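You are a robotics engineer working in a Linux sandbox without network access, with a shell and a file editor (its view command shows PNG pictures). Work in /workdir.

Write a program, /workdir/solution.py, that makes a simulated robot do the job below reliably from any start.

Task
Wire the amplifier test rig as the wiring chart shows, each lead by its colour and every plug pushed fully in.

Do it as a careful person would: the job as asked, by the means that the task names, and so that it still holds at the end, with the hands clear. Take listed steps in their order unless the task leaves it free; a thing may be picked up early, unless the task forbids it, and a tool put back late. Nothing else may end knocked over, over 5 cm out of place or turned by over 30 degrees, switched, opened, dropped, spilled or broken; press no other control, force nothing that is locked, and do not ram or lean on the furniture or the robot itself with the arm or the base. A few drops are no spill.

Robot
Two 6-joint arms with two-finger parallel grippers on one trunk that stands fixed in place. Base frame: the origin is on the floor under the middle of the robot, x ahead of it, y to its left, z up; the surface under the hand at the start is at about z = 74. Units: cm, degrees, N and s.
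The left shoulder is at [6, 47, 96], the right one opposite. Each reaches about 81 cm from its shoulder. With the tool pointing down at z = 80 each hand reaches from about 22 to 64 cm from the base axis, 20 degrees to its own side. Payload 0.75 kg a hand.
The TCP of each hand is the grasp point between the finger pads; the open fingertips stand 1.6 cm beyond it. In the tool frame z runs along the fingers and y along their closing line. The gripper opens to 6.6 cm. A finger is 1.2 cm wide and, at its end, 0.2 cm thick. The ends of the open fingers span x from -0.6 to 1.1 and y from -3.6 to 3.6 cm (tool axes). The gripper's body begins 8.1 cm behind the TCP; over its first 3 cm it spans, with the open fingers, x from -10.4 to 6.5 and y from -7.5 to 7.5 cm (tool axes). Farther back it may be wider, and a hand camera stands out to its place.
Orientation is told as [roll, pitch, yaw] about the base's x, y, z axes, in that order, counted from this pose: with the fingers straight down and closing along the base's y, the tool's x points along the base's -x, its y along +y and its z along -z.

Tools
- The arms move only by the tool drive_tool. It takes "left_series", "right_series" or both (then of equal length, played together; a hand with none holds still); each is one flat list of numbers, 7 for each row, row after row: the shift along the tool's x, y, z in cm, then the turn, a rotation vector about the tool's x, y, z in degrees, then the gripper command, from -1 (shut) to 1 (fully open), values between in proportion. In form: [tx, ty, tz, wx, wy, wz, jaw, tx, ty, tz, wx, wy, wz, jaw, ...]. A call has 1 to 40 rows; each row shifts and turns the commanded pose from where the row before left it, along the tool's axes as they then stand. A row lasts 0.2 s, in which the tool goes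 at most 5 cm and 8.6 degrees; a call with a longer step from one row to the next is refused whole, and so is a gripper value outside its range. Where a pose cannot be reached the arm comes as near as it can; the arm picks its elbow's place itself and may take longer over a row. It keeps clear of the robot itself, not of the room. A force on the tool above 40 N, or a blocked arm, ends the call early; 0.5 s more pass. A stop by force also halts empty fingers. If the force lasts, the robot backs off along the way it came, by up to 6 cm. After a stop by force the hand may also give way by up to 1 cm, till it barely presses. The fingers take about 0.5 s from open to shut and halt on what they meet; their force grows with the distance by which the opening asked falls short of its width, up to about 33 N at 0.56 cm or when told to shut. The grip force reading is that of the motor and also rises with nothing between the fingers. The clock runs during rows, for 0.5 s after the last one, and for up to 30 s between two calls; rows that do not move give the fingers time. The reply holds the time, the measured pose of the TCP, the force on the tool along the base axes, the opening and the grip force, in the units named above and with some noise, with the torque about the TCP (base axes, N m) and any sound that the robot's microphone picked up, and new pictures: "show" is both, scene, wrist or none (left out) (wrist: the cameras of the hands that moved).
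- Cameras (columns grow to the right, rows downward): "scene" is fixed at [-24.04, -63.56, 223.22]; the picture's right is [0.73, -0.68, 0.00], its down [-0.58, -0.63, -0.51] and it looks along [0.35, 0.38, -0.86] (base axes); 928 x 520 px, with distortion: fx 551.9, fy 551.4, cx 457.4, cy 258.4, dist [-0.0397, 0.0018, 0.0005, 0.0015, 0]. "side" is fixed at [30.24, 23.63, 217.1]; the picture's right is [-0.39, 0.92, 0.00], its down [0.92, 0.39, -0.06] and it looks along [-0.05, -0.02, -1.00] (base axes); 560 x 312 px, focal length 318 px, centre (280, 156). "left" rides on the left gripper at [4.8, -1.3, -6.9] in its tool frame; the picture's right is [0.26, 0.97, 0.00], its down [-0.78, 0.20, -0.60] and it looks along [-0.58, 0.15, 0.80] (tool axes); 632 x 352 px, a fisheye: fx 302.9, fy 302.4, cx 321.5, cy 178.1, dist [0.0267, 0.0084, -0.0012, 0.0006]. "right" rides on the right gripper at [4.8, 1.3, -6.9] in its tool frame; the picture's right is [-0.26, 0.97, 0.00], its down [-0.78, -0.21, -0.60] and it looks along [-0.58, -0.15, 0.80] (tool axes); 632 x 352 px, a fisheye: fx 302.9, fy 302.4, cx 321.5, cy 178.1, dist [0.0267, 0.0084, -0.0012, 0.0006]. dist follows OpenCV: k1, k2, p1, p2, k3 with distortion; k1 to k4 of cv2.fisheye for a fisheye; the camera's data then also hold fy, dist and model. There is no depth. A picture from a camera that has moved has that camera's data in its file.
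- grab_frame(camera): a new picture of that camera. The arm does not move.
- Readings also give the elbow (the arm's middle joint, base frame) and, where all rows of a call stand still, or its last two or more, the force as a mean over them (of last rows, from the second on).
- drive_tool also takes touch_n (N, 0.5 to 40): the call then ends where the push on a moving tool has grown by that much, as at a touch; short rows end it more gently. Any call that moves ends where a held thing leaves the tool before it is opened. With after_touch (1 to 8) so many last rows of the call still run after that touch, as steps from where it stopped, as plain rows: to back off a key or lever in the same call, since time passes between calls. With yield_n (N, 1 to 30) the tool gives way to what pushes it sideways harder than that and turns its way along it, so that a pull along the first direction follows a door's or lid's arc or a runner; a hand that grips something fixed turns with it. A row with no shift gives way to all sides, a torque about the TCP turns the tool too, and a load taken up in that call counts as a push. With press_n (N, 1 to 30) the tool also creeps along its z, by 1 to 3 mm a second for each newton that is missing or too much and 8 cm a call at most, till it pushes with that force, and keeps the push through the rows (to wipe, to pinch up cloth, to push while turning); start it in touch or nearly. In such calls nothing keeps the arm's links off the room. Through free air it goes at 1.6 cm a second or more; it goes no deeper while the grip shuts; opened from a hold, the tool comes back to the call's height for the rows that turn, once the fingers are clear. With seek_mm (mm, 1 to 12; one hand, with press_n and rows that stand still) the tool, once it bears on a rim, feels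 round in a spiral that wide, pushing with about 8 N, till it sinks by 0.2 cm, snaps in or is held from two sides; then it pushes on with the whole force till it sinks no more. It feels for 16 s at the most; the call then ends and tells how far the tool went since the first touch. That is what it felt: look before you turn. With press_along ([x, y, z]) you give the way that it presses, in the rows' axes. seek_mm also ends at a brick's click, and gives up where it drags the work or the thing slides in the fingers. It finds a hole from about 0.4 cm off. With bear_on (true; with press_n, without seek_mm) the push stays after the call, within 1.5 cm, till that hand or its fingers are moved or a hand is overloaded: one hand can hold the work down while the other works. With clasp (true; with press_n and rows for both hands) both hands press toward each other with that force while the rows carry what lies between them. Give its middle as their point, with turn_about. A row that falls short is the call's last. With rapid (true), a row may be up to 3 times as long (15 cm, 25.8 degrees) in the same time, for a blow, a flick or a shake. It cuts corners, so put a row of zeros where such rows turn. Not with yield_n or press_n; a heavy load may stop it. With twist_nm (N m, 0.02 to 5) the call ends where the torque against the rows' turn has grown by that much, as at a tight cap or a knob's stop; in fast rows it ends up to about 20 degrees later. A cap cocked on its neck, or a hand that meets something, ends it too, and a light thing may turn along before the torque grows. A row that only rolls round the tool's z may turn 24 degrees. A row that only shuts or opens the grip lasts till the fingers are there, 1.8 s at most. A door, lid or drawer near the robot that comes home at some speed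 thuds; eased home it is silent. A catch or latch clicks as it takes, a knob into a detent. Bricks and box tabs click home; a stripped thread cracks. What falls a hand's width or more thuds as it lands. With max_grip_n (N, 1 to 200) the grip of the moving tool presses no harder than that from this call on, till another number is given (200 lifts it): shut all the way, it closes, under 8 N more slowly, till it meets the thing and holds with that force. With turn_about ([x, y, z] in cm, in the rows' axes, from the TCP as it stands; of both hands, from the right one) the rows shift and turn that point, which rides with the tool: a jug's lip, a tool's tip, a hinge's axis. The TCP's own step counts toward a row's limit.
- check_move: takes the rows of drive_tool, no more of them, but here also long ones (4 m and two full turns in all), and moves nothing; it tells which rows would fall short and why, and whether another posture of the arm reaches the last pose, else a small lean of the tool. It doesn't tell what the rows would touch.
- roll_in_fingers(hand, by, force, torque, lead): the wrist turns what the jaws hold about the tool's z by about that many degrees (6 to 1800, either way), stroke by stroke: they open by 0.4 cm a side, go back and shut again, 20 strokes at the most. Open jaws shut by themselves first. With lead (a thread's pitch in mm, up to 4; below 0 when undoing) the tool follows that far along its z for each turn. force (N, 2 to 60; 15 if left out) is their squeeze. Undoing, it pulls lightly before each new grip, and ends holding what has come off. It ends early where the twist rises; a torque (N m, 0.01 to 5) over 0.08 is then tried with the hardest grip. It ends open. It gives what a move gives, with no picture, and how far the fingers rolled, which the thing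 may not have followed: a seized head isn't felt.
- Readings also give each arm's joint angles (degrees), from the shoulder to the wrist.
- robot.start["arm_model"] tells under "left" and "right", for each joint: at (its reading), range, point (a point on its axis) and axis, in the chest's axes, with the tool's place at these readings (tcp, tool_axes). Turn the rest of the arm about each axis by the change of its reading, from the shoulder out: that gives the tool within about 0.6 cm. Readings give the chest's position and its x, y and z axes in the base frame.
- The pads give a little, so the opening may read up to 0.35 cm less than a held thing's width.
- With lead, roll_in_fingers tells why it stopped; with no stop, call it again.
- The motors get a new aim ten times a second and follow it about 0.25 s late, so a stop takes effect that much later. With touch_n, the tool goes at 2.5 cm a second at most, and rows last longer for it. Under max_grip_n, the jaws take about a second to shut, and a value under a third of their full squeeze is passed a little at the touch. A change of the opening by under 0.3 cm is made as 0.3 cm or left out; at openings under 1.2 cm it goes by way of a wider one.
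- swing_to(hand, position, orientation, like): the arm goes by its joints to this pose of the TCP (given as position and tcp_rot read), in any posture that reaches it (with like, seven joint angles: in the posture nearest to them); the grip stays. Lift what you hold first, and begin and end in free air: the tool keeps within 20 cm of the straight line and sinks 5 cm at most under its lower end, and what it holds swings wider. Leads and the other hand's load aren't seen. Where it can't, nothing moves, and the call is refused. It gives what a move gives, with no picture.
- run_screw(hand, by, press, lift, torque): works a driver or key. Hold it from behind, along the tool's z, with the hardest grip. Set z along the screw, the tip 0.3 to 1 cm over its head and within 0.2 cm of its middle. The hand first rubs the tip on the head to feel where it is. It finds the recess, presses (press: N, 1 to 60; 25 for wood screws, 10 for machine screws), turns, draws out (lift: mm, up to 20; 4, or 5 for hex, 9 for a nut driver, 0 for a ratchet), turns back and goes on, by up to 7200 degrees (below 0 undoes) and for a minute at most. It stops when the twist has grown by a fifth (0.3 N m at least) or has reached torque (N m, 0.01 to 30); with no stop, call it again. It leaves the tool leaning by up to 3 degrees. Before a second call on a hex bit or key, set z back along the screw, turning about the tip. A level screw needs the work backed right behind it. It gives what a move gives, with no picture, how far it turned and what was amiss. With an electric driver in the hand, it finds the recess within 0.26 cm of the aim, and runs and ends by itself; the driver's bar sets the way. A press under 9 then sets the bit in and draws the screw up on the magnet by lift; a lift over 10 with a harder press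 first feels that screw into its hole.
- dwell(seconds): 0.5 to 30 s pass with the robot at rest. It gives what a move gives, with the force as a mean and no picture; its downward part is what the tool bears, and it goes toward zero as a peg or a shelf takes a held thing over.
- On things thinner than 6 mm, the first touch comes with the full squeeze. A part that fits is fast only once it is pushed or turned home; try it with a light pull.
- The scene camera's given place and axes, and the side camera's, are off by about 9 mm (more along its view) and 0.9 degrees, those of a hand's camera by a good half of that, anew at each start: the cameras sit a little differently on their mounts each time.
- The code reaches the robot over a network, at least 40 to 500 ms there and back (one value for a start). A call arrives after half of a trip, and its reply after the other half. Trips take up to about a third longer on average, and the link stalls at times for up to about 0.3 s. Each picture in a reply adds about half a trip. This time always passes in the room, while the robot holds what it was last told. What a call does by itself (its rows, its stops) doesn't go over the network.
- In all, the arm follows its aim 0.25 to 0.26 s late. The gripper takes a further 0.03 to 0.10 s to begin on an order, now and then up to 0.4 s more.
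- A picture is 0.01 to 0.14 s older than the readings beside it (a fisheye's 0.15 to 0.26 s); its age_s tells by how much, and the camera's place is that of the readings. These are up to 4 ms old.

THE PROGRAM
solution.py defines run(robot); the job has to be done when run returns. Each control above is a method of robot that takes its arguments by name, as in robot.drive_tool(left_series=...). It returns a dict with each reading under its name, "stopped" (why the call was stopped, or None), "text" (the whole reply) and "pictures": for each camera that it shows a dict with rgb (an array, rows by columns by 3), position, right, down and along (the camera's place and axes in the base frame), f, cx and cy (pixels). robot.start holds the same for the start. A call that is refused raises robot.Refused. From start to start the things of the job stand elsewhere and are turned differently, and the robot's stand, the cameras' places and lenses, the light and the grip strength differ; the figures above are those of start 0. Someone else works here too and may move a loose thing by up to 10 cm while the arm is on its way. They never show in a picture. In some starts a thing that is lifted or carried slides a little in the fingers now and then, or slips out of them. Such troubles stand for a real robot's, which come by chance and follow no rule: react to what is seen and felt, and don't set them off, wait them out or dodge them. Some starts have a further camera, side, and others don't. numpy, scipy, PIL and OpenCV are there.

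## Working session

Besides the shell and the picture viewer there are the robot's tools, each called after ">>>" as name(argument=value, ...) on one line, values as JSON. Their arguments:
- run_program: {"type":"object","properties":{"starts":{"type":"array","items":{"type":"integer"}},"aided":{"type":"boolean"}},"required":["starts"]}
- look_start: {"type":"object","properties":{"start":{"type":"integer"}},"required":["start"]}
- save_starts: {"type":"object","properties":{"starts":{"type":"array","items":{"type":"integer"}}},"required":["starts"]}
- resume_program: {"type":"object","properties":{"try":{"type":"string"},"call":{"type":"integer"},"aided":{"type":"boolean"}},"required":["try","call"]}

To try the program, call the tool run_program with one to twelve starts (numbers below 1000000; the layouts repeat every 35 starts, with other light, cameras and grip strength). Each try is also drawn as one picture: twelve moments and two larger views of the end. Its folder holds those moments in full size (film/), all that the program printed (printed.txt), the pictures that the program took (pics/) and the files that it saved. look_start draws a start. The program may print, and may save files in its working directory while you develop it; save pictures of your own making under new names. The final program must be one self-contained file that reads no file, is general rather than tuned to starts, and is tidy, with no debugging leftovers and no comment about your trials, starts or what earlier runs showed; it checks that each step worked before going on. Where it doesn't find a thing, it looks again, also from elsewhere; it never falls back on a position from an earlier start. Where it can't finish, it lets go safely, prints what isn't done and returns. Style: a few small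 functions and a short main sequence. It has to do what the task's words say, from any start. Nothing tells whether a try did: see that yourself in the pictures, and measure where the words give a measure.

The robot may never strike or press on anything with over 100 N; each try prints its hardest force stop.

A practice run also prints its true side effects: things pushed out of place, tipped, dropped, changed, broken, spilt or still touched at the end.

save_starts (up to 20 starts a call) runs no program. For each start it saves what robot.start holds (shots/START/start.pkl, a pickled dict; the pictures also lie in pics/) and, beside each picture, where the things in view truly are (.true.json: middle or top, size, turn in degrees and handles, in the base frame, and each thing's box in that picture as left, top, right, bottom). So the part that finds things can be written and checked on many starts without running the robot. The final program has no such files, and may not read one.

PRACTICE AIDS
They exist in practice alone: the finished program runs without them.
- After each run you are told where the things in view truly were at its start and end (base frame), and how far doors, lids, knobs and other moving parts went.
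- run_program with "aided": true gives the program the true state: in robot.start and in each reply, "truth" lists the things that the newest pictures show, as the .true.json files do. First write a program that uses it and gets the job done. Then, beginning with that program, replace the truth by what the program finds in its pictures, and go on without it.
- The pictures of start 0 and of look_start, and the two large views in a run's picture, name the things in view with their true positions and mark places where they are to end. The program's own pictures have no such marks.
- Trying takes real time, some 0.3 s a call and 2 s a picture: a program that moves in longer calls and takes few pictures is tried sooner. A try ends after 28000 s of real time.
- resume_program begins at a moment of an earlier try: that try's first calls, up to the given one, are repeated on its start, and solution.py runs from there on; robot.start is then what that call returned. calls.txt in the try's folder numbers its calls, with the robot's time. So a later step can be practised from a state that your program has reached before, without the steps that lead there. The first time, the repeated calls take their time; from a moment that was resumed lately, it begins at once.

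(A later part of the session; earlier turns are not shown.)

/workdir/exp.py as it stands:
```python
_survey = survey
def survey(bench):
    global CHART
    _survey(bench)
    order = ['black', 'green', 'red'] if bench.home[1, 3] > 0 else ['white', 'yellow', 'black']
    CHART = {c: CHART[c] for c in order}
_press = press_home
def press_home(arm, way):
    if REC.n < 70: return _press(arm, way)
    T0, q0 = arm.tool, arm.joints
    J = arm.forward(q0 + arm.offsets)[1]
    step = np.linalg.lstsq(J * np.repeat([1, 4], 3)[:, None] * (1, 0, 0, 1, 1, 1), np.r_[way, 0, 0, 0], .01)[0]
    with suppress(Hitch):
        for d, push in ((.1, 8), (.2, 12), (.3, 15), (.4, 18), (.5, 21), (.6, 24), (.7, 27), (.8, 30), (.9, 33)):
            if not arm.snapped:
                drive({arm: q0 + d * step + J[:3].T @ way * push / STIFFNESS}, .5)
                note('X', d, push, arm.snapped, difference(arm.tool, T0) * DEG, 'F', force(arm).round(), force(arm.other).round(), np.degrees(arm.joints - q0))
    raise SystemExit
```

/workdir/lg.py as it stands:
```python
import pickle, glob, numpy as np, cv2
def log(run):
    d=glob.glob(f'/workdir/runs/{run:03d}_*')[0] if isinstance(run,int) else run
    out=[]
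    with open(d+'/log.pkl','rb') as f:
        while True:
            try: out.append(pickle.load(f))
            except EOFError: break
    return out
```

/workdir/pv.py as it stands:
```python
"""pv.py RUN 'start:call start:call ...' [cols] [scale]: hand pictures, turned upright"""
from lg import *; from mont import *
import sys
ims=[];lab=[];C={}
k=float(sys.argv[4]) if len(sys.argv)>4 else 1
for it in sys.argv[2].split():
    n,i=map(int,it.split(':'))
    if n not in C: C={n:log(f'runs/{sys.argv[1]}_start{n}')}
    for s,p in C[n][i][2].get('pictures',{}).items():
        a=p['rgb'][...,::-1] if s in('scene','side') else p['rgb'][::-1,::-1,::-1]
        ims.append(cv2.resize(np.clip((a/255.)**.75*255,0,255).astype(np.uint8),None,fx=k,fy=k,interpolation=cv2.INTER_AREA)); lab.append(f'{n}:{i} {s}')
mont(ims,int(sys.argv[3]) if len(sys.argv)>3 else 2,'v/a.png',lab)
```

```bash
cd /workdir && sed -n '/^543 /,/^566 /p' runs/036_start33/notes.txt | grep -E "cand|close|=====|STOP|move r|move l" | sed 's/  */ /g' | cut -c1-170; python pv.py 036 "33:491 33:550 33:553 33:556 33:563 33:565" 2 1
```

```text
543 t982 move r [ 32.6 -38.1 95.6 -0.8 16. 0.1] err [-0.23 -0.42 -0.41 -0.8 0.99 0.3 ] w 6.55 F [-1. 0. -9.] lag [ 0. 1.5 1.1 -0.1 -0.1 -0. ] v 4 
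544 t984 move l [ 51. 3.5 86.4 -31.7 -15.6 6.1] err [-0.25 -0.12 -0.62 0.79 0.63 -0.6 ] w 0.00 F [-2. 0. -8.] lag [-0. 3.2 0. 0.1 0.5 -0.3] v 4 
545 t986 move l [ 49.4 19.9 86.4 -33.8 -13.8 10.9] err [-0.15 0.18 -0.6 0.3 0.5 0.1 ] w 0.00 F [13. -7. -5.] lag [ 0.2 2.4 0.1 -0.3 0.1 -0. ] v 4 
546 t988 move l [ 50.9 15.9 82.3 -34.1 -13.4 11. ] err [-0.29 0.1 -0.72 -0.08 0.77 0.09] w 0.00 F [-10. 7. 4.] lag [-0.3 0.4 1.1 0.9 0.2 -1.5] v 2 
547 t989 move l [ 51. 14.7 79.6 -33.8 -13.7 11. ] err [-0.23 -0.04 -0.65 0.24 0.55 0.17] w 0.00 F [-10. 6. 6.] lag [-0. 0.4 0.7 -0.3 0. 0.4] v 1.50 
548 t991 move l [ 50.6 14.9 79.7 -33.9 -14. 11.2] err [ 0.02 0.11 -0.47 0.21 0.24 0.33] w 0.00 F [15. -6. -8.] lag [-0.3 2.6 -0.3 -0.4 -0. 0.3] v 0.50 
550 t996 move r [ 32.8 -37.7 95.9 -0. 15.6 -0.2] err [-0.09 -0.04 -0.08 -0.03 0.58 -0.2 ] w 6.55 F [ 2. -0. -3.] lag [-0.4 1. 0.8 -0.4 0. -0.3] v 4 
550 t996 cand white [ 32.17 -15.7 ] -84.82 score 0.77 0.67 0.99 0.19 [0.65 0.51 0. 0.17 0.21 0.67]
550 t996 ===== white SPK - [ 32.17 -15.7 74.55] -84.82 TRUE d[-4.02 5.96 3.75] yaw86 tilt90
551 t1000 STOPPED stopped in row 16 (left hand): the force on the tool passed its limit at 40 N (the readings are from after the stop); the commanded pose is now the me
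551 t1000 HITCH the arm was stopped @ fetch>look_closely>go>move>drive
553 t1005 move r [ 36.6 -36. 96.5 1. 14.3 0.2] err [-0.35 0.04 0.49 0.93 -0.72 -0.02] w 6.55 F [-13. -3. -4.] lag [ 0.1 -0.3 1.4 0.1 -0.6 -0.1] v 4 
553 t1005 cand white [ 32.06 -15.81] -82.26 score 0.81 0.77 0.97 0.15 [0.58 0.61 0. 0.1 0.5 0.71]
553 t1005 ===== white SPK - [ 32.06 -15.81 74.55] -82.26 TRUE d[-3.85 6.18 3.75] yaw83 tilt90
555 t1009 move r [ 30.8 -15.8 86. 10.6 -15.1 -84.8] err [-0.14 -0. -0.56 -0.28 -0.25 0.23] w 4.14 F [ -6. -13. -0.] lag [ 0.1 0.1 1.1 -0. -0.5 0.3] v 4 
556 t1010 move r [ 30.9 -16.1 80.3 10.2 -15.4 -84.7] err [-0.12 -0.27 -0.34 -0.67 0.1 0.2 ] w 4.14 F [1. 4. 5.] lag [ 0.3 -0.1 0.1 0.2 0.3 -0.2] v 4 
556 t1010 HITCH the white plug is not where it was seen @ connect>fetch>look_closely
557 t1012 move r [ 30.6 -16.3 86.1 9.3 -16.2 -84.7] err [-0.23 -0.25 -0.86 -0.8 0.82 -0.29] w 4.14 F [ 0. -0. -9.] lag [ 0.2 2.4 1. -0.2 -0.5 0.4] v 4 
558 t1016 move r [ 25.3 -36.2 95.5 -0. 16.9 -0.2] err [-0.75 -0.11 -0.53 -0.02 1.86 -0.22] w 6.55 F [-2. 1. -9.] lag [ 0.1 1. 0.9 0.2 -0. 0.1] v 4 
559 t1018 move r [ 36.7 -52.4 95.6 -0.1 15.9 0.1] err [-0.32 -0.35 -0.39 -0.07 0.93 0.13] w 6.55 F [-12. 2. -4.] lag [-0.2 -0.2 1.1 0.1 -0.3 -0.2] v 4 
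560 t1020 move r [ 25.9 -52.2 95.8 -0.2 16. -0. ] err [-0.05 -0.18 -0.19 -0.16 0.99 0.03] w 6.55 F [12. -1. 2.] lag [ 0.1 1.5 -0.5 0.1 0.6 0.3] v 4 
561 t1024 move r [ 36.5 -19. 95.6 -0.4 15.9 -0.2] err [-0.52 0.07 -0.41 -0.43 0.91 -0.1 ] w 6.55 F [-11. -9. -3.] lag [ 0.1 -0.3 1.4 -0.2 -0.3 0.1] v 4 
562 t1026 move r [ 25.8 -19. 95.7 -0.6 15.8 -0.5] err [-0.19 0.1 -0.29 -0.61 0.85 -0.38] w 6.55 F [10. 11. 1.] lag [-0.1 1.9 -0.5 -0.2 0.7 0.2] v 4 
563 t1029 move r [36.8 -2. 95.3 0.1 15. -0. ] err [-0.23 0.04 -0.66 0.06 0.01 -0.03] w 6.55 F [-12. -16. -4.] lag [-0.1 -3.1 7.8 -0.7 -3.8 -0.9] v 4 
563 t1029 cand white [ 32.15 -15.96] -82.34 score 0.80 0.83 0.72 0.00 [0.05 0.19 0.25 0.53 0.46 0.46]
563 t1029 ===== white SPK - [ 32.15 -15.96 74.55] -82.34 TRUE d[-4.02 6.1 3.75] yaw83 tilt90
564 t1033 move r [ 31.1 -15.9 86.7 10.7 -14.5 -85. ] err [ 0. 0.07 0.04 0.33 -0.29 0.13] w 4.14 F [ 6. 8. -1.] lag [-0.2 1.3 -0.1 0.3 -0.1 -0.1] v 4 
565 t1034 move r [ 31.1 -16.2 80.1 10.2 -15.3 -84.9] err [ 0.01 -0.22 -0.47 -0.57 0.11 0.07] w 4.14 F [2. 4. 5.] lag [ 0.2 0.2 -0.2 0.2 0.1 -0.2] v 4 
565 t1034 HITCH the white plug is not where it was seen @ connect>fetch>look_closely
566 t1036 move r [ 30.9 -16.3 86.3 9. -15.9 -84.8] err [-0.2 -0.17 -0.65 -0.71 1.03 -0.24] w 4.14 F [-1. -3. -8.] lag [ 0. 2.3 0.6 0.1 -0.1 0. ] v 4 
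```

View /workdir/v/a.png

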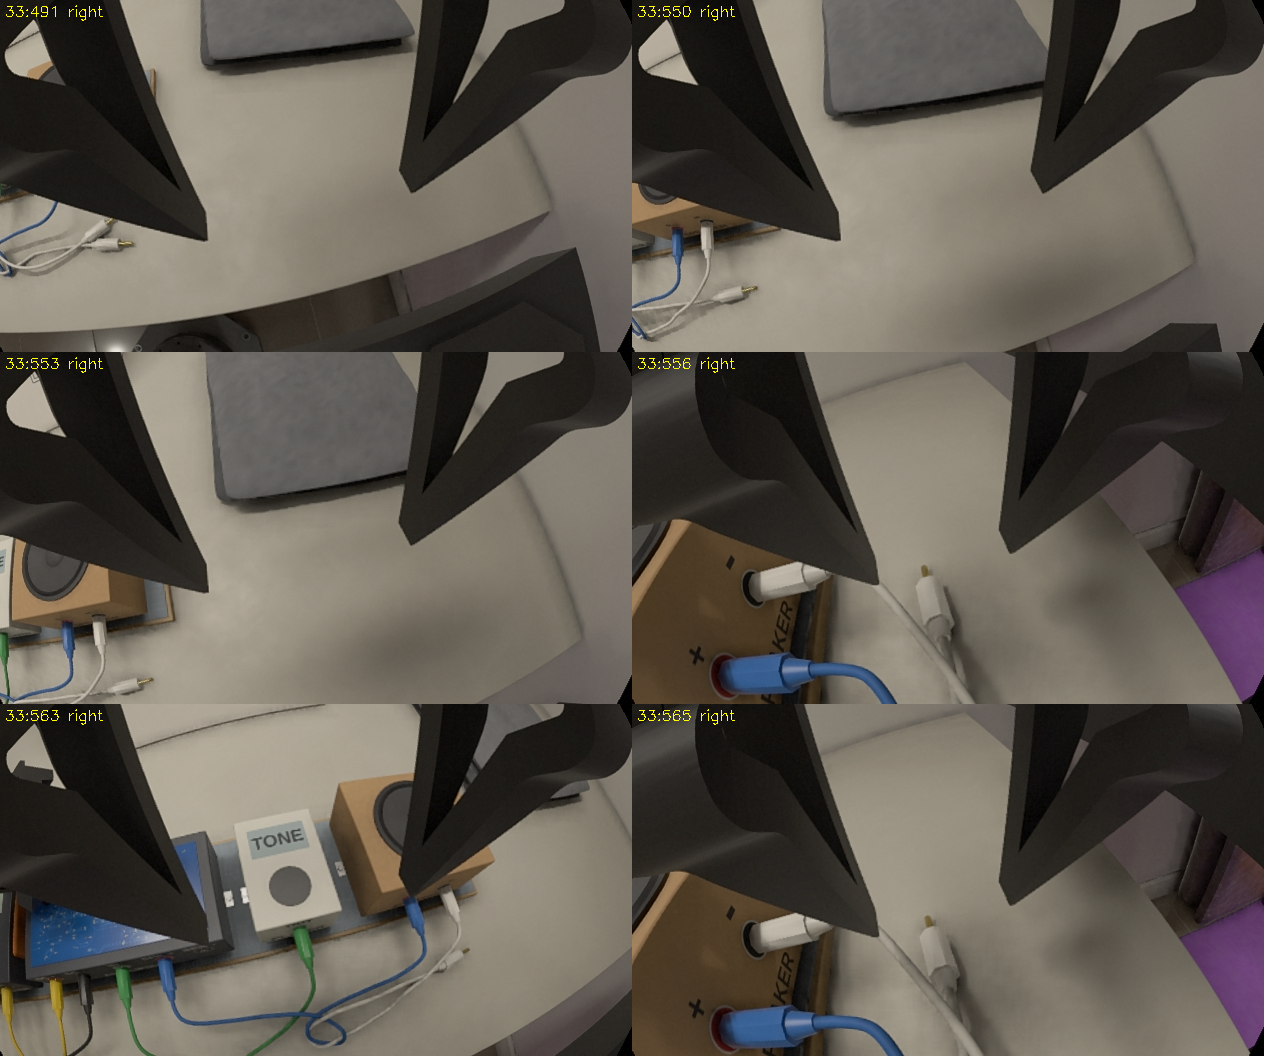

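```bash
cd /workdir && ls && ls src && wc -l src/* && cat build.py && cat dev.py
```

```text
a1.pkl
a1.py
a2.pkl
a2.py
a3.py
a4.py
a5.pkl
a5.py
a6.npy
a6.py
a7.py
b1.py
b2.py
b3.pkl
b3.py
b4.py
b5.py
b6.pkl
b6.py
ba.pkl
ba.py
base.py
build.py
c1.pkl
c1.py
c2.py
c3.pkl
c3.py
cal.pkl
cal.py
cal2.pkl
cam.py
d1.py
dev.py
e1.py
e2.py
e3.py
e4.py
e5.py
e6.py
exp.py
exp_order.py
h1.py
h2.py
h3.py
h4.py
h5.py
harvest.py
held
hv2.py
kin.py
lg.py
lib.py
mont.py
mounts.pkl
pics
pv.py
q1.py
q2.py
q3.py
q4.npy
q4.py
q5.py
queue.txt
r1.py
replay.py
runs
shots
show.py
sm.py
solution.py
src
src_old3
src_old4
st.py
start0
states
t1.py
t10.py
t11.py
t2.py
t3.py
t4.py
t5.py
t6.py
t7.py
t8.py
t9.py
trk.py
v
views
w1.py
w2.py
xb.py
xq.py
z1.py
z2.py
z3.py
zoom.py
10_geometry.py
20_edges.py
30_plugs.py
40_arms.py
50_rig.py
60_leads.py
90_main.py
   95 src/10_geometry.py
  181 src/20_edges.py
  118 src/30_plugs.py
  194 src/40_arms.py
  190 src/50_rig.py
  275 src/60_leads.py
   12 src/90_main.py
 1065 total
"""build.py [final | FOLDER CALL]"""
import sys,glob,re,os
src=''.join(open(f).read() for f in sorted(glob.glob('/workdir/src/*.py')))
if sys.argv[1:]==['final']:
    src=''.join(l for l in src.splitlines(True) if not l.lstrip().startswith('note('))
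else:
    rp=('/workdir/runs/'+sys.argv[1],int(sys.argv[2])) if len(sys.argv)>2 else (None,0)
    if os.environ.get('EXP'): src+='\n\n'+open('/workdir/exp.py').read()
    src+=open('/workdir/dev.py').read()+f'REPLAY = {rp}\nLIMIT = {os.environ.get("LIMIT","(9999, 40)")}\n'
open('/workdir/solution.py','w').write(src); compile(src,'solution.py','exec'); print(len(src.splitlines()),'lines')


# ======================= development harness
import pickle, os, traceback, time as _time
DEG = np.array([1, 1, 1, 57.3, 57.3, 57.3])
np.set_printoptions(precision=2, suppress=True, linewidth=250)
HITCHES = [0]
def _hitch(self, text):
    Exception.__init__(self, text); HITCHES[0] += REC.n >= len(REC.old)
    note('HITCH', text, '@', '>'.join(f.name for f in traceback.extract_stack()[-6:-1] if f.name not in ('run', '<module>')))
Hitch.__init__ = _hitch
class Rec:
    def __init__(s, robot, replay=None, upto=0, out='.'):
        s.r = robot; s.n = 0; s.old = []; s.f = open(out + '/log.pkl', 'wb'); s.notes = open(out + '/notes.txt', 'w'); s.times = open(out + '/times.txt', 'w'); s.Refused = getattr(robot, 'Refused', ValueError)
        if replay:
            with open(replay + '/log.pkl', 'rb') as f:
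                try:
                    while len(s.old) <= upto: s.old.append(pickle.load(f))
                except EOFError: pass
        s.start = s.last = s.old[0][2] if s.old else robot.start; s.truth = []; s.dump('start', {}, s.start)
    def dump(s, name, kw, res): pickle.dump((name, kw, res), s.f); s.f.flush()
    def __getattr__(s, name):
        def call(**kw):
            s.n += 1
            if s.n < len(s.old):
                res = s.old[s.n][2]; s.old[s.n - 1] = None
                o = s.old[s.n][1]
                if any(k not in o or np.shape(o[k]) != np.shape(kw[k]) or (np.ndim(kw[k]) and np.abs(np.subtract(o[k], kw[k])).max() > .05) for k in kw): note('REPLAY DIFFERS')
            elif s.r is None or s.last.get('time', 0) > LIMIT[0] or HITCHES[0] > LIMIT[1]: raise SystemExit
            else:
                t0 = _time.time(); res = getattr(s.r, name)(**kw)
                print(s.n, round(_time.time() - t0, 1), round(res.get('time', 0) - s.last.get('time', 0), 1), len(res.get('pictures', {})), file=s.times, flush=True)
            s.dump(name, kw, res); s.last = res if 'left_position' in res else s.last
            if res.get('pictures'): s.truth = res.get('truth', [])
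            if res.get('stopped'): note('STOPPED', res['stopped'][:150])
            ex = [l for l in res.get('text', '').split('\n') if l and not l.startswith(('left_', 'right_', 'chest', 'time', 'stopped', 'left joints', 'right joints', 'every row', 'stops so far', 'left hand would', 'right hand would'))]
            if ex: note('TEXT', ' | '.join(ex)[:200])
            return res
        return call
def note(*a):
    f = lambda v: f'{v:.2f}' if isinstance(v, (float, np.floating)) else str(v)
    print(REC.n, f"t{REC.last.get('time', 0):.0f}", *map(f, a), file=REC.notes, flush=True)
def truth(T):
    c = placed(T, (1.75, 0, 0)); ts = [t for t in REC.last.get('truth', []) if 'plug' in t['name']]
    if not ts: return ''
    t = min(ts, key=lambda t: norm(t['centre'] - c))
    return f"TRUE d{placed(inv(T), t['centre']) - (1.75, 0, 0)} yaw{wrapped(t['yaw'] + 90 - heading(T)):.0f} tilt{t['tilt']}"
def things(what=''):
    r = REC.grab_frame(camera='scene'); T = r.get('truth', [])
    return 'THINGS ' + ' '.join(f"{t['name'].split()[0][0]}{tuple(np.round(t['centre']).astype(int).tolist())}".replace(' ', '') for t in T if what in t['name'])
def layout():
    P = [pickle.load(open(f'/workdir/shots/{n}/start.pkl', 'rb'))['left_position'] for n in range(35)] if os.path.exists('/workdir/shots') else None
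    return int(np.argmin(norm(np.subtract(P, REC.start['left_position']), axis=1)))
def force(arm): return np.array(REC.last.get(arm.side + '_mean force', REC.last[arm.side + '_ft_force']))
_run = run
def run(robot, out='.'):
    global REC
    REC = Rec(robot, *REPLAY, out=out); t0 = _time.time()
    try: _run(REC)
    except SystemExit: pass
    except Exception: print(traceback.format_exc()[-900:])
    print('calls', REC.n, 'sim', REC.last.get('time'), 'real', round(_time.time() - t0))
```

```bash
cd /workdir && cat src/10* src/20* src/30*
```

```text
"""Wire the amplifier test rig with two soft arms and their hand cameras.

The rig stands loose and slides before a plug goes home. It is therefore slid to where one hand
can hold it from behind while the other presses the plugs in, side by side, and then put back.
Poses are 4 x 4 matrices, in cm. Rig frame: origin on the table under the middle of the front
faces, x into the sockets, z up. Plug frame: origin at the body's rear shoulder, x to the pin.
"""
from collections import namedtuple
from contextlib import suppress
from itertools import compress, product

import cv2
import numpy as np
from numpy.linalg import inv, norm
from scipy.optimize import least_squares
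from scipy.spatial.transform import Rotation

TABLE = 74.0
SOCKET_Z = 4.24
SOCKETS = {'supply -': 31.72, 'supply +': 27.31, '10A': 17.99, 'COM': 13.98, 'DC +': 6.55, 'DC -': 2.97,
           'IN': -1.24, 'SPK +': -5.42, 'SPK -': -9.02, 'OUT': -17.22, 'speaker +': -27.48,
           'speaker -': -31.48}
CHART = {'yellow': ('COM', 'DC +'), 'red': ('supply +', '10A'), 'black': ('supply -', 'DC -'),
         'green': ('OUT', 'IN'), 'blue': ('speaker +', 'SPK +'), 'white': ('speaker -', 'SPK -')}
# Left side, right side, top, back and colour of each unit on the rig's board.
UNITS = [(35.5, 23.53, 8.16, 10.56, (150, 145, 128)), (20.74, 11.21, 6.18, 10.72, (45, 43, 42)),
         (8.7, -11.19, 6.18, 9.84, (45, 43, 42)), (-13.7, -20.67, 6.14, 10.0, (150, 145, 128)),
         (-23.52, -35.4, 8.14, 10.7, (135, 100, 55))]


class Hitch(Exception):
    """A step that went wrong."""


# ---------------------------------------------------------------- geometry

def unit(v):
    return v / (norm(v, axis=-1, keepdims=True) + 1e-12)


def pose(position=(0, 0, 0), roll=0, pitch=0, yaw=0):
    T = np.eye(4)
    T[:3, :3] = Rotation.from_euler('xyz', [roll, pitch, yaw], degrees=True).as_matrix()
    T[:3, 3] = position
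    return T


def hand(position, roll=0, pitch=0, yaw=0):
    """A tool pose, with the angles counted from fingers straight down."""
    return pose(position, roll, pitch, yaw) @ np.diag([-1., 1, -1, 1])


def heading(T):
    return np.degrees(np.arctan2(T[1, 0], T[0, 0]))


def facing(tool):
    """The yaw of a tool that points roughly down."""
    return heading(tool @ pose(yaw=90)) - 90


def shifted(T, x=0, y=0, z=0):
    return pose((x, y, z)) @ T


def placed(T, points):
    return np.asarray(points, float) @ T[:3, :3].T + T[:3, 3]


def nudged(T, step):
    """T shifted by step[:3] and turned about its own origin by the rotation vector step[3:]."""
    T = T.copy()
    T[:3, :3] = cv2.Rodrigues(step[3:])[0] @ T[:3, :3]
    T[:3, 3] += step[:3]
    return T


def difference(A, B):
    """The step that takes B to A."""
    return np.r_[A[:3, 3] - B[:3, 3], Rotation.from_matrix(A[:3, :3] @ B[:3, :3].T).as_rotvec()]


def level(T, height):
    """T laid flat at that height."""
    return pose((*T[:2, 3], height), yaw=heading(T))


def wrapped(angle):
    return (angle + 180) % 360 - 180


def grid(*axes):
    return np.stack(np.meshgrid(*axes, indexing='ij'), -1)


# ---------------------------------------------------------------- pictures and edge models

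def tones(rgb):
    """Log brightness and two log colour differences: their changes do not depend on the light."""
    mix = np.array([[1 / 3, 1 / 3, 1 / 3], [1, 0, -1], [.5, -1, .5]], np.float32)
    return np.log(np.asarray(rgb, np.float32) + 25) @ mix.T


def sample(image, uv):
    maps = uv.astype(np.float32).reshape(-1, uv.shape[-2], 2)
    return cv2.remap(image, maps, None, cv2.INTER_LINEAR).reshape(*uv.shape[:-1], -1)


class View:
    """A hand camera's picture; `free` marks the pixels that the fingers do not cover."""

    def __init__(self, picture, opening):
        self.lens, self.opening = picture, opening
        self.tones = tones(picture['rgb'])
        self.free = np.pad(np.ones(np.subtract(self.tones.shape[:2], 8), np.float32), 4)

    def pixels(self, points):
        """Fisheye projection of points given in the camera's frame."""
        radius = np.hypot(points[..., 0], points[..., 1]) + 1e-9
        angle, k = np.arctan2(radius, points[..., 2]), self.lens['dist']
        scale = angle * np.polyval([*k[::-1], 1], angle * angle) / radius
        return (points[..., :2] * scale[..., None] * (self.lens['f'], self.lens['fy'])
                + (self.lens['cx'], self.lens['cy']))

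    def slopes(self, blur):
        smooth = cv2.GaussianBlur(self.tones, (0, 0), blur)
        return [cv2.Sobel(smooth, -1, *axis, scale=1 / 8) * self.free[..., None]
                for axis in ((1, 0), (0, 1))]

    def cover(self, corners):
        """Mark the convex body with these corners (camera frame) as hiding what lies behind it."""
        mixes = np.concatenate([corners * s + corners[:, None] * (1 - s) for s in (0, .25, .5)])
        outline = cv2.convexHull(self.pixels(mixes.reshape(-1, 3)).astype(np.int32))
        cv2.fillPoly(self.free, [outline], 0)
        cv2.polylines(self.free, [outline], True, 0, 5)

    def cover_fingers(self, mount):
        tip = [(-.17, 0, 1.6), (.78, 0, 1.6), (.78, .2, 1.6)]
        waist = [(-1.3, .3, -1.3), (1, .4, -2.4), (1.6, 1.9, -2.5)]
        root = [(-4.4, 2, -15), (-1.3, 1, -8.4), (1, 3.9, -3.8), (2.5, 3.1, -4.9), (-6, 4.5, -7.4)]
        for side in (1, -1):
            for part in (tip + waist, waist + root):
                self.cover(placed(inv(mount), np.add(part, (0, self.opening / 2, 0)) * (1, side, 1)))


def line(a, b, outward, change=(0, 0, 0), spacing=.4):
    """Edge samples: point, tangent, outward direction, change of tones outward (0: unknown)."""
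    a, b = np.array(a, float), np.array(b, float)
    count = max(2, int(norm(b - a) / spacing))
    return [[a + (b - a) * (i + .5) / count, unit(b - a), outward, change] for i in range(count)]


def ring(y, radius, change, count=20):
    spokes = [np.array([0, np.cos(a), np.sin(a)]) for a in np.arange(count) * 2 * np.pi / count]
    return [[(-.05, y, SOCKET_Z) + radius * s, np.cross((1, 0, 0), s), s, change] for s in spokes]


def rig_edges():
    mat, wood, table, rim = tones([(100, 108, 116), (125, 97, 58), (190, 180, 165), (150, 146, 132)])
    red, black, dark, lid, board = tones([(150, 30, 30), (33, 32, 30), (45, 43, 42), (68, 65, 63), (40, 90, 170)])
    edges = line((-.9, 37.55, 1.06), (-.9, -37.55, 1.06), (-1, 0, 0), wood - mat, .6)
    edges += line((-1.22, 38, 0), (-1.22, -38, 0), (-1, 0, -1), table - wood, .6)
    edges += line((.96, 7.77, 6.31), (.96, -10.23, 6.31), (-1, 0, 0), lid - board, .6)
    for side, y in ((1, 7.77), (-1, -10.23)):
        edges += line((-.9, 37.55 * side, 1.06), (3, 37.55 * side, 1.06), (0, side, 0), wood - mat)
        edges += line((.96, y, 6.31), (6, y, 6.31), (0, side, 0), lid - board)
    for left, right, top, back, colour in UNITS:
        edges += line((0, left, 1.06), (0, right, 1.06), (-1, 0, -1), mat - tones(colour))
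        edges += line((0, left, top), (0, right, top), (1, 0, 1), tones(np.multiply(colour, 1.5)) - tones(colour))
        edges += line((back, left, top), (back, right, top), (1, 0, 0), spacing=.6)
        for side, y in ((1, left), (-1, right)):
            edges += line((0, y, 1.06), (0, y, top), (0, side, 0), spacing=.3)
            edges += line((0, y, top), (back, y, top), (0, side, 0), spacing=.8)
    for name, y in SOCKETS.items():
        if name in ('IN', 'OUT'):
            edges += ring(y, .23, (1, 0, 0), 10)
        if name[-1] in '+A':
            edges += ring(y, .68, rim - red)
        elif -12 < y < 20:
            edges += ring(y, .92, dark - rim)
        elif name != 'OUT':
            edges += ring(y, .69, rim - black)
    return np.array(edges)


def finger_edges(opening):
    edges = []
    for side in (1, -1):
        corners = [(-1.476, .354, -2), (-.173, 0, 1.59), (.776, 0, 1.6), (.776, .203, 1.6), (1.31, 1.319, -1)]
        corners = np.add(corners, (0, opening / 2, 0)) * (1, side, 1)
        for i, outward in ((0, (-1, -side, 0)), (1, (0, -side, 1)), (3, (1, side, 1))):
            edges += line(corners[i], corners[i + 1], outward, (1, 0, 0), .09)
    return np.array(edges)


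RIG_EDGES = rig_edges()
Fit = namedtuple('Fit', 'score matched visible to_camera pivot certainty')


def project_edges(view, edges, to_camera):
    """Pixels and picture normals of edge samples."""
    uv, along, outward = (view.pixels(placed(to_camera, edges[:, 0] + offset))
                          for offset in (0, .01 * edges[:, 1], .01 * edges[:, 2]))
    normal = unit(along - uv)[:, ::-1] * (1, -1)
    return uv, normal * np.sign(((outward - uv) * normal).sum(1, keepdims=True))


def edge_response(slopes, uv, normal, change):
    """Contrast across each edge sample at the pixels uv, and its likeness (0..1) to that edge."""
    gx, gy = sample(slopes[0], uv), sample(slopes[1], uv)
    across = gx * normal[:, None, :1] + gy * normal[:, None, 1:]
    size = np.sqrt((gx ** 2 + gy ** 2).sum(-1)) + 1e-9
    contrast = np.where(change.any(1)[:, None], (across * unit(change)[:, None]).sum(-1), norm(across, axis=-1))
    return contrast, np.clip(contrast / size, 0, 1) ** 4 * size / (size + .02)


def edge_offsets(slopes, uv, normal, change, reach):
    """Distance along the normal to the best matching picture edge, and that match's quality."""
    steps = np.arange(-reach - 1, reach + 1.01, .5)
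    contrast, like = edge_response(slopes, uv[:, None] + steps[:, None] * normal[:, None], normal, change)
    before, here, after = contrast[:, :-2], contrast[:, 1:-1], contrast[:, 2:]
    merit = ((here > before) & (here >= after) & (here > .012)) * like[:, 1:-1]
    best = np.arange(len(uv)), (merit * np.exp(-.5 * (steps[1:-1] / reach) ** 2)).argmax(1)
    bend = np.minimum(before[best] - 2 * here[best] + after[best], -1e-9)
    offset = steps[1:-1][best[1]] + np.clip((before[best] - after[best]) / bend, -1, 1) / 4
    return offset, np.where(merit[best] > .3, merit[best], 0)


def refine(view, slopes, edges, to_camera, guess, spread, pivot, reaches=(9, 6, 4, 3, 2, 2)):
    """Slide a model onto the picture's edges, held near the guess (both: model to camera)."""
    pivot = pose(pivot)
    prior = 1 / np.r_[spread[:3], np.radians(spread[3:])] ** 2
    for reach in reaches:
        uv, normal = project_edges(view, edges, to_camera)
        offset, quality = edge_offsets(slopes, uv, normal, edges[:, 3], reach)
        pull = np.stack([((view.pixels(placed(to_camera, edges[:, 0] + 1e-3 * e)) - uv) * normal).sum(1)
                         for e in np.eye(3)], 1) / 1e-3
        J = np.c_[pull, np.cross(edges[:, 0] - pivot[:3, 3], pull)]
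        drift, step = difference(inv(guess) @ to_camera @ pivot, pivot), np.zeros(6)
        for tolerance in (1, .6, .35, .35):
            weight = quality / (1 + ((offset - J @ step) / (reach * tolerance)) ** 2) ** 2
            certainty = J.T @ (J * weight[:, None]) / 4
            step = np.linalg.solve(certainty + np.diag(prior), J.T @ (weight * offset) / 4 - prior * drift)
        to_camera = to_camera @ nudged(pivot, step) @ inv(pivot)
    score = weight.sum() - prior @ (drift + step) ** 2 / 2
    return Fit(score, weight, sample(view.free, uv)[:, 0], to_camera, pivot, certainty)


def share(fit):
    """How much of the model's visible edges was found in the picture."""
    return fit.matched.sum() / max(fit.visible.sum(), 60)


def fit_model(view, edges, guess, span, spread, yaws=(0,)):
    """The model's best fit within shifts of `span` round the guess."""
    distance = norm(placed(guess, edges[:, 0]), axis=1)
    edges, cell = edges[distance < distance.min() + 30], np.percentile(distance, 15) / 60
    shifts = grid(*[np.linspace(-s, s, 2 * round(s / cell / k) + 1) * (s > cell * k / 2)
                    for s, k in zip(span, (1, 1, 2))]).reshape(-1, 3)
    coarse, few, trials = view.slopes(3), edges[::1 + len(edges) // 250], []
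    for yaw in yaws:
        turned = guess @ pose(yaw=yaw)
        normal = project_edges(view, few, turned)[1]
        merit = np.concatenate([
            edge_response(coarse, view.pixels(placed(turned, few[:, :1] + part)), normal, few[:, 3])[1].sum(0)
            for part in np.array_split(shifts, 1 + len(shifts) // 500)])
        for _ in range(6):
            best = merit.argmax()
            trials.append((merit[best], turned @ pose(shifts[best])))
            merit[norm(shifts - shifts[best], axis=1) < 3.1 * cell] = -1
    fine = view.slopes(1)
    starts = [guess] + [T for _, T in sorted(trials, key=lambda t: -t[0])[:7]]
    pivot = placed(inv(guess), (0, 0, 12))
    return max((refine(view, fine, edges, T, guess, spread, pivot) for T in starts), key=lambda fit: fit.score)


# ---------------------------------------------------------------- finding plugs

PIXEL, RADIUS = .1, .55
# Tones of each lead and of a gilt pin against the table top.
LOOKS = {'black': (-.95, -.04, .02), 'red': (-.58, .8, .4), 'yellow': (-.27, .92, -.33),
         'green': (-.53, -.13, -.41), 'blue': (-.45, -.8, .06), 'white': (.18, -.03, 0), 'pin': (-.3, .25, -.08)}
Plug = namedtuple('Plug', 'score colour pose')


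def patch(xs, ys):
    """Points that fill the range xs at the distances ys on both sides of a plug's axis."""
    return grid(np.arange(xs[0], xs[1] + .01, .15), np.r_[ys, np.negative(ys)]).reshape(-1, 2)


BODY, TAIL, PIN = patch((.08, 2.7), (.1, .3, .45)), patch((-1.2, -.15), (.05,)), patch((3, 4.1), (.05,))
BESIDE, JAWS = patch((0, 2.7), (.7, .9, 1.1)), patch((.3, 2.1), (.85, 1.1, 1.35))
ENDS = np.r_[patch((2.85, 3.5), (.3, .45)), patch((-.75, -.15), (.5, .65)), patch((4.6, 5), (.1,))]


def likeness(contrast, colour):
    """How much (0..1) each pixel's contrast with the table is that of the colour."""
    weights = (1, 1.5, 2) if colour in ('black', 'white') else (.35, 1, 1.5)
    look, contrast = np.multiply(LOOKS[colour], weights), contrast * weights
    if colour == 'white':
        contrast[..., 0] = cv2.morphologyEx(cv2.GaussianBlur(contrast[..., 0], (0, 0), 1), cv2.MORPH_TOPHAT,
                                            cv2.getStructuringElement(cv2.MORPH_ELLIPSE, (17, 17))) * .8
    along = contrast @ unit(look)
    across = norm(contrast - along[..., None] * unit(look), axis=-1)
    return (np.clip(along / norm(look) * 2.5 - .8, 0, 1)
            * np.clip(2 - across / (.05 + .25 * np.abs(along)), 0, 1)).astype(np.float32)


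def table_contrast(view, corner, size):
    """The picture redrawn at the height of a lying plug's axis, as contrast with the table round about."""
    axes = [c + np.arange(0, s, PIXEL) for c, s in zip(corner, size)]
    points = placed(inv(view.camera), grid(*axes, [TABLE + RADIUS])[:, :, 0])
    uv = view.pixels(points)
    image, seen = sample(view.tones, uv), (sample(view.free, uv)[..., 0] > .9) & (norm(points, axis=-1) < 48)
    sparse = np.pad(np.where(seen[..., None], image, np.inf)[3::6, 3::6], ((5, 5), (5, 5), (0, 0)), 'edge')
    windows = np.lib.stride_tricks.sliding_window_view(sparse, (11, 11), (0, 1))
    ranked = np.sort(windows.reshape(*windows.shape[:3], -1))
    rank = (np.isfinite(ranked).sum(-1) * (.6, .5, .5)).astype(int)
    table = np.nan_to_num(np.take_along_axis(ranked, rank[..., None], -1)[..., 0], posinf=0)
    return (image - cv2.resize(table.astype(np.float32), image.shape[1::-1])) * seen[..., None], seen


def plug_edges(colour, eye):
    """A plug's outline as seen from `eye`, in parts: two sides, the front, two pin sides, the tail."""
    facing, change = np.arctan2(eye[2], eye[1]), np.negative(LOOKS[colour])

    def spoke(turn):
        return np.array([0, np.cos(facing + turn), np.sin(facing + turn)])

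    def flank(side, x0, r0, x1, r1, change):
        out = spoke(side * np.arccos(r0 / np.hypot(*eye[1:])))
        return line((x0, 0, 0) + r0 * out, (x1, 0, 0) + r1 * out, out, change, .2)

    rim = [spoke(turn + np.pi * (eye[0] > 2.7)) for turn in (-1.1, -.9, -.7, -.5, .5, .7, .9, 1.1)]
    front = [[(2.7, 0, 0) + .56 * s, np.cross((1, 0, 0), s), (1, 0, 0), change] for s in rim]
    return ([flank(side, 0, .56, 2.7, .56, change) for side in (1, -1)] + [front]
            + [flank(side, 3.1, .2, 4.11, .2, (0, 0, 0)) for side in (1, -1)]
            + [flank(1, -1, .22, -.15, .37, change) + flank(-1, -1, .22, -.15, .37, change)])


def fit_plug(view, slopes, colour, guess, spread):
    """The plug's pose near the guess, and how well each part of its outline shows."""
    to_camera = inv(view.camera) @ guess
    parts = plug_edges(colour, inv(to_camera)[:3, 3])
    reach = max(2, 55 / norm(to_camera[:3, 3]))
    fit = refine(view, slopes, np.concatenate(parts), to_camera, to_camera, spread, (1.35, 0, 0), (2 * reach, reach, reach))
    shown = [part.mean() for part in np.split(fit.matched, np.cumsum([len(part) for part in parts])[:-1])]
    return view.camera @ fit.to_camera, np.array(shown)


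def coverage(image, points, poses):
    """An image's mean over a plug's points, for plugs with their middles and headings at `poses`."""
    c, s = np.cos(np.radians(poses[:, 2:])), np.sin(np.radians(poses[:, 2:]))
    x, y = points[:, 0] - 1.35, points[:, 1]
    uv = np.stack([poses[:, 1:2] + s * x + c * y, poses[:, :1] + c * x - s * y], -1) / PIXEL
    return sample(image.astype(np.float32, copy=False), uv).mean((1, 2))


def plug_shapes(own, pin):
    """Score, middle and heading of each plug-shaped patch in the images of lead and pin colour."""
    def best_of(poses):
        poses = poses.reshape(-1, 3)
        merit = sum(weight * coverage(image, points, poses) for weight, image, points in (
            (1, own, BODY), (.3, own, TAIL), (.3, pin, PIN), (-.7, own, BESIDE), (-.5, own, ENDS)))
        return merit.max() / 1.6, poses[merit.argmax()]

    blobs = cv2.GaussianBlur(own, (0, 0), 4) - cv2.GaussianBlur(own, (0, 0), 14)
    peaks = np.argwhere((blobs > .25) & (blobs == cv2.dilate(blobs, np.ones((11, 11)))))
    coarse, fine = np.linspace(-.75, .75, 7), np.linspace(-.2, .2, 5)
    for peak in sorted(peaks, key=lambda p: -blobs[tuple(p)])[:25]:
        _, rough = best_of(grid(coarse, coarse, np.arange(0, 360, 12)) + (*peak * PIXEL, 0))
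        yield best_of(grid(fine, fine, np.arange(-9, 10, 3)) + rough)


def find_plugs(view, colours, middle, reach):
    """Plugs of these colours lying on the table within `reach` of `middle`, the freest first."""
    corner = np.subtract(middle[:2], reach + 4)
    contrast, seen = table_contrast(view, corner, (2 * reach + 8,) * 2)
    slopes, clutter, plugs = view.slopes(.8), norm(contrast, axis=-1) > .3, []
    for colour in colours:
        own = likeness(contrast, colour)
        pin = likeness(contrast, 'pin') if colour != 'green' else np.clip(abs(contrast[..., 0]) * 5, 0, 1) * (1 - own)
        for score, at in plug_shapes(own, pin):
            visible, body, tip, crowded = (coverage(image, points, at[None])[0] for image, points in (
                (seen, np.r_[BODY, PIN]), (own, BODY), (pin, PIN), (clutter, JAWS)))
            if score > .5 and visible > .9 and body > .6 and tip > .35:
                guess = pose((*corner + at[:2], TABLE + RADIUS), yaw=at[2]) @ pose((-1.35, 0, 0))
                plug, shown = fit_plug(view, slopes, colour, guess, (.3, .3, .01, .1, .1, 8))
                note('cand', colour, plug[:2, 3], heading(plug), 'score', score, body, tip, crowded, shown)
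                if shown.mean() > .15:
                    plugs.append(Plug(score + shown.mean() - 2 * crowded, colour, level(plug, TABLE + RADIUS)))
    return sorted(plugs, key=lambda plug: -plug.score)
```

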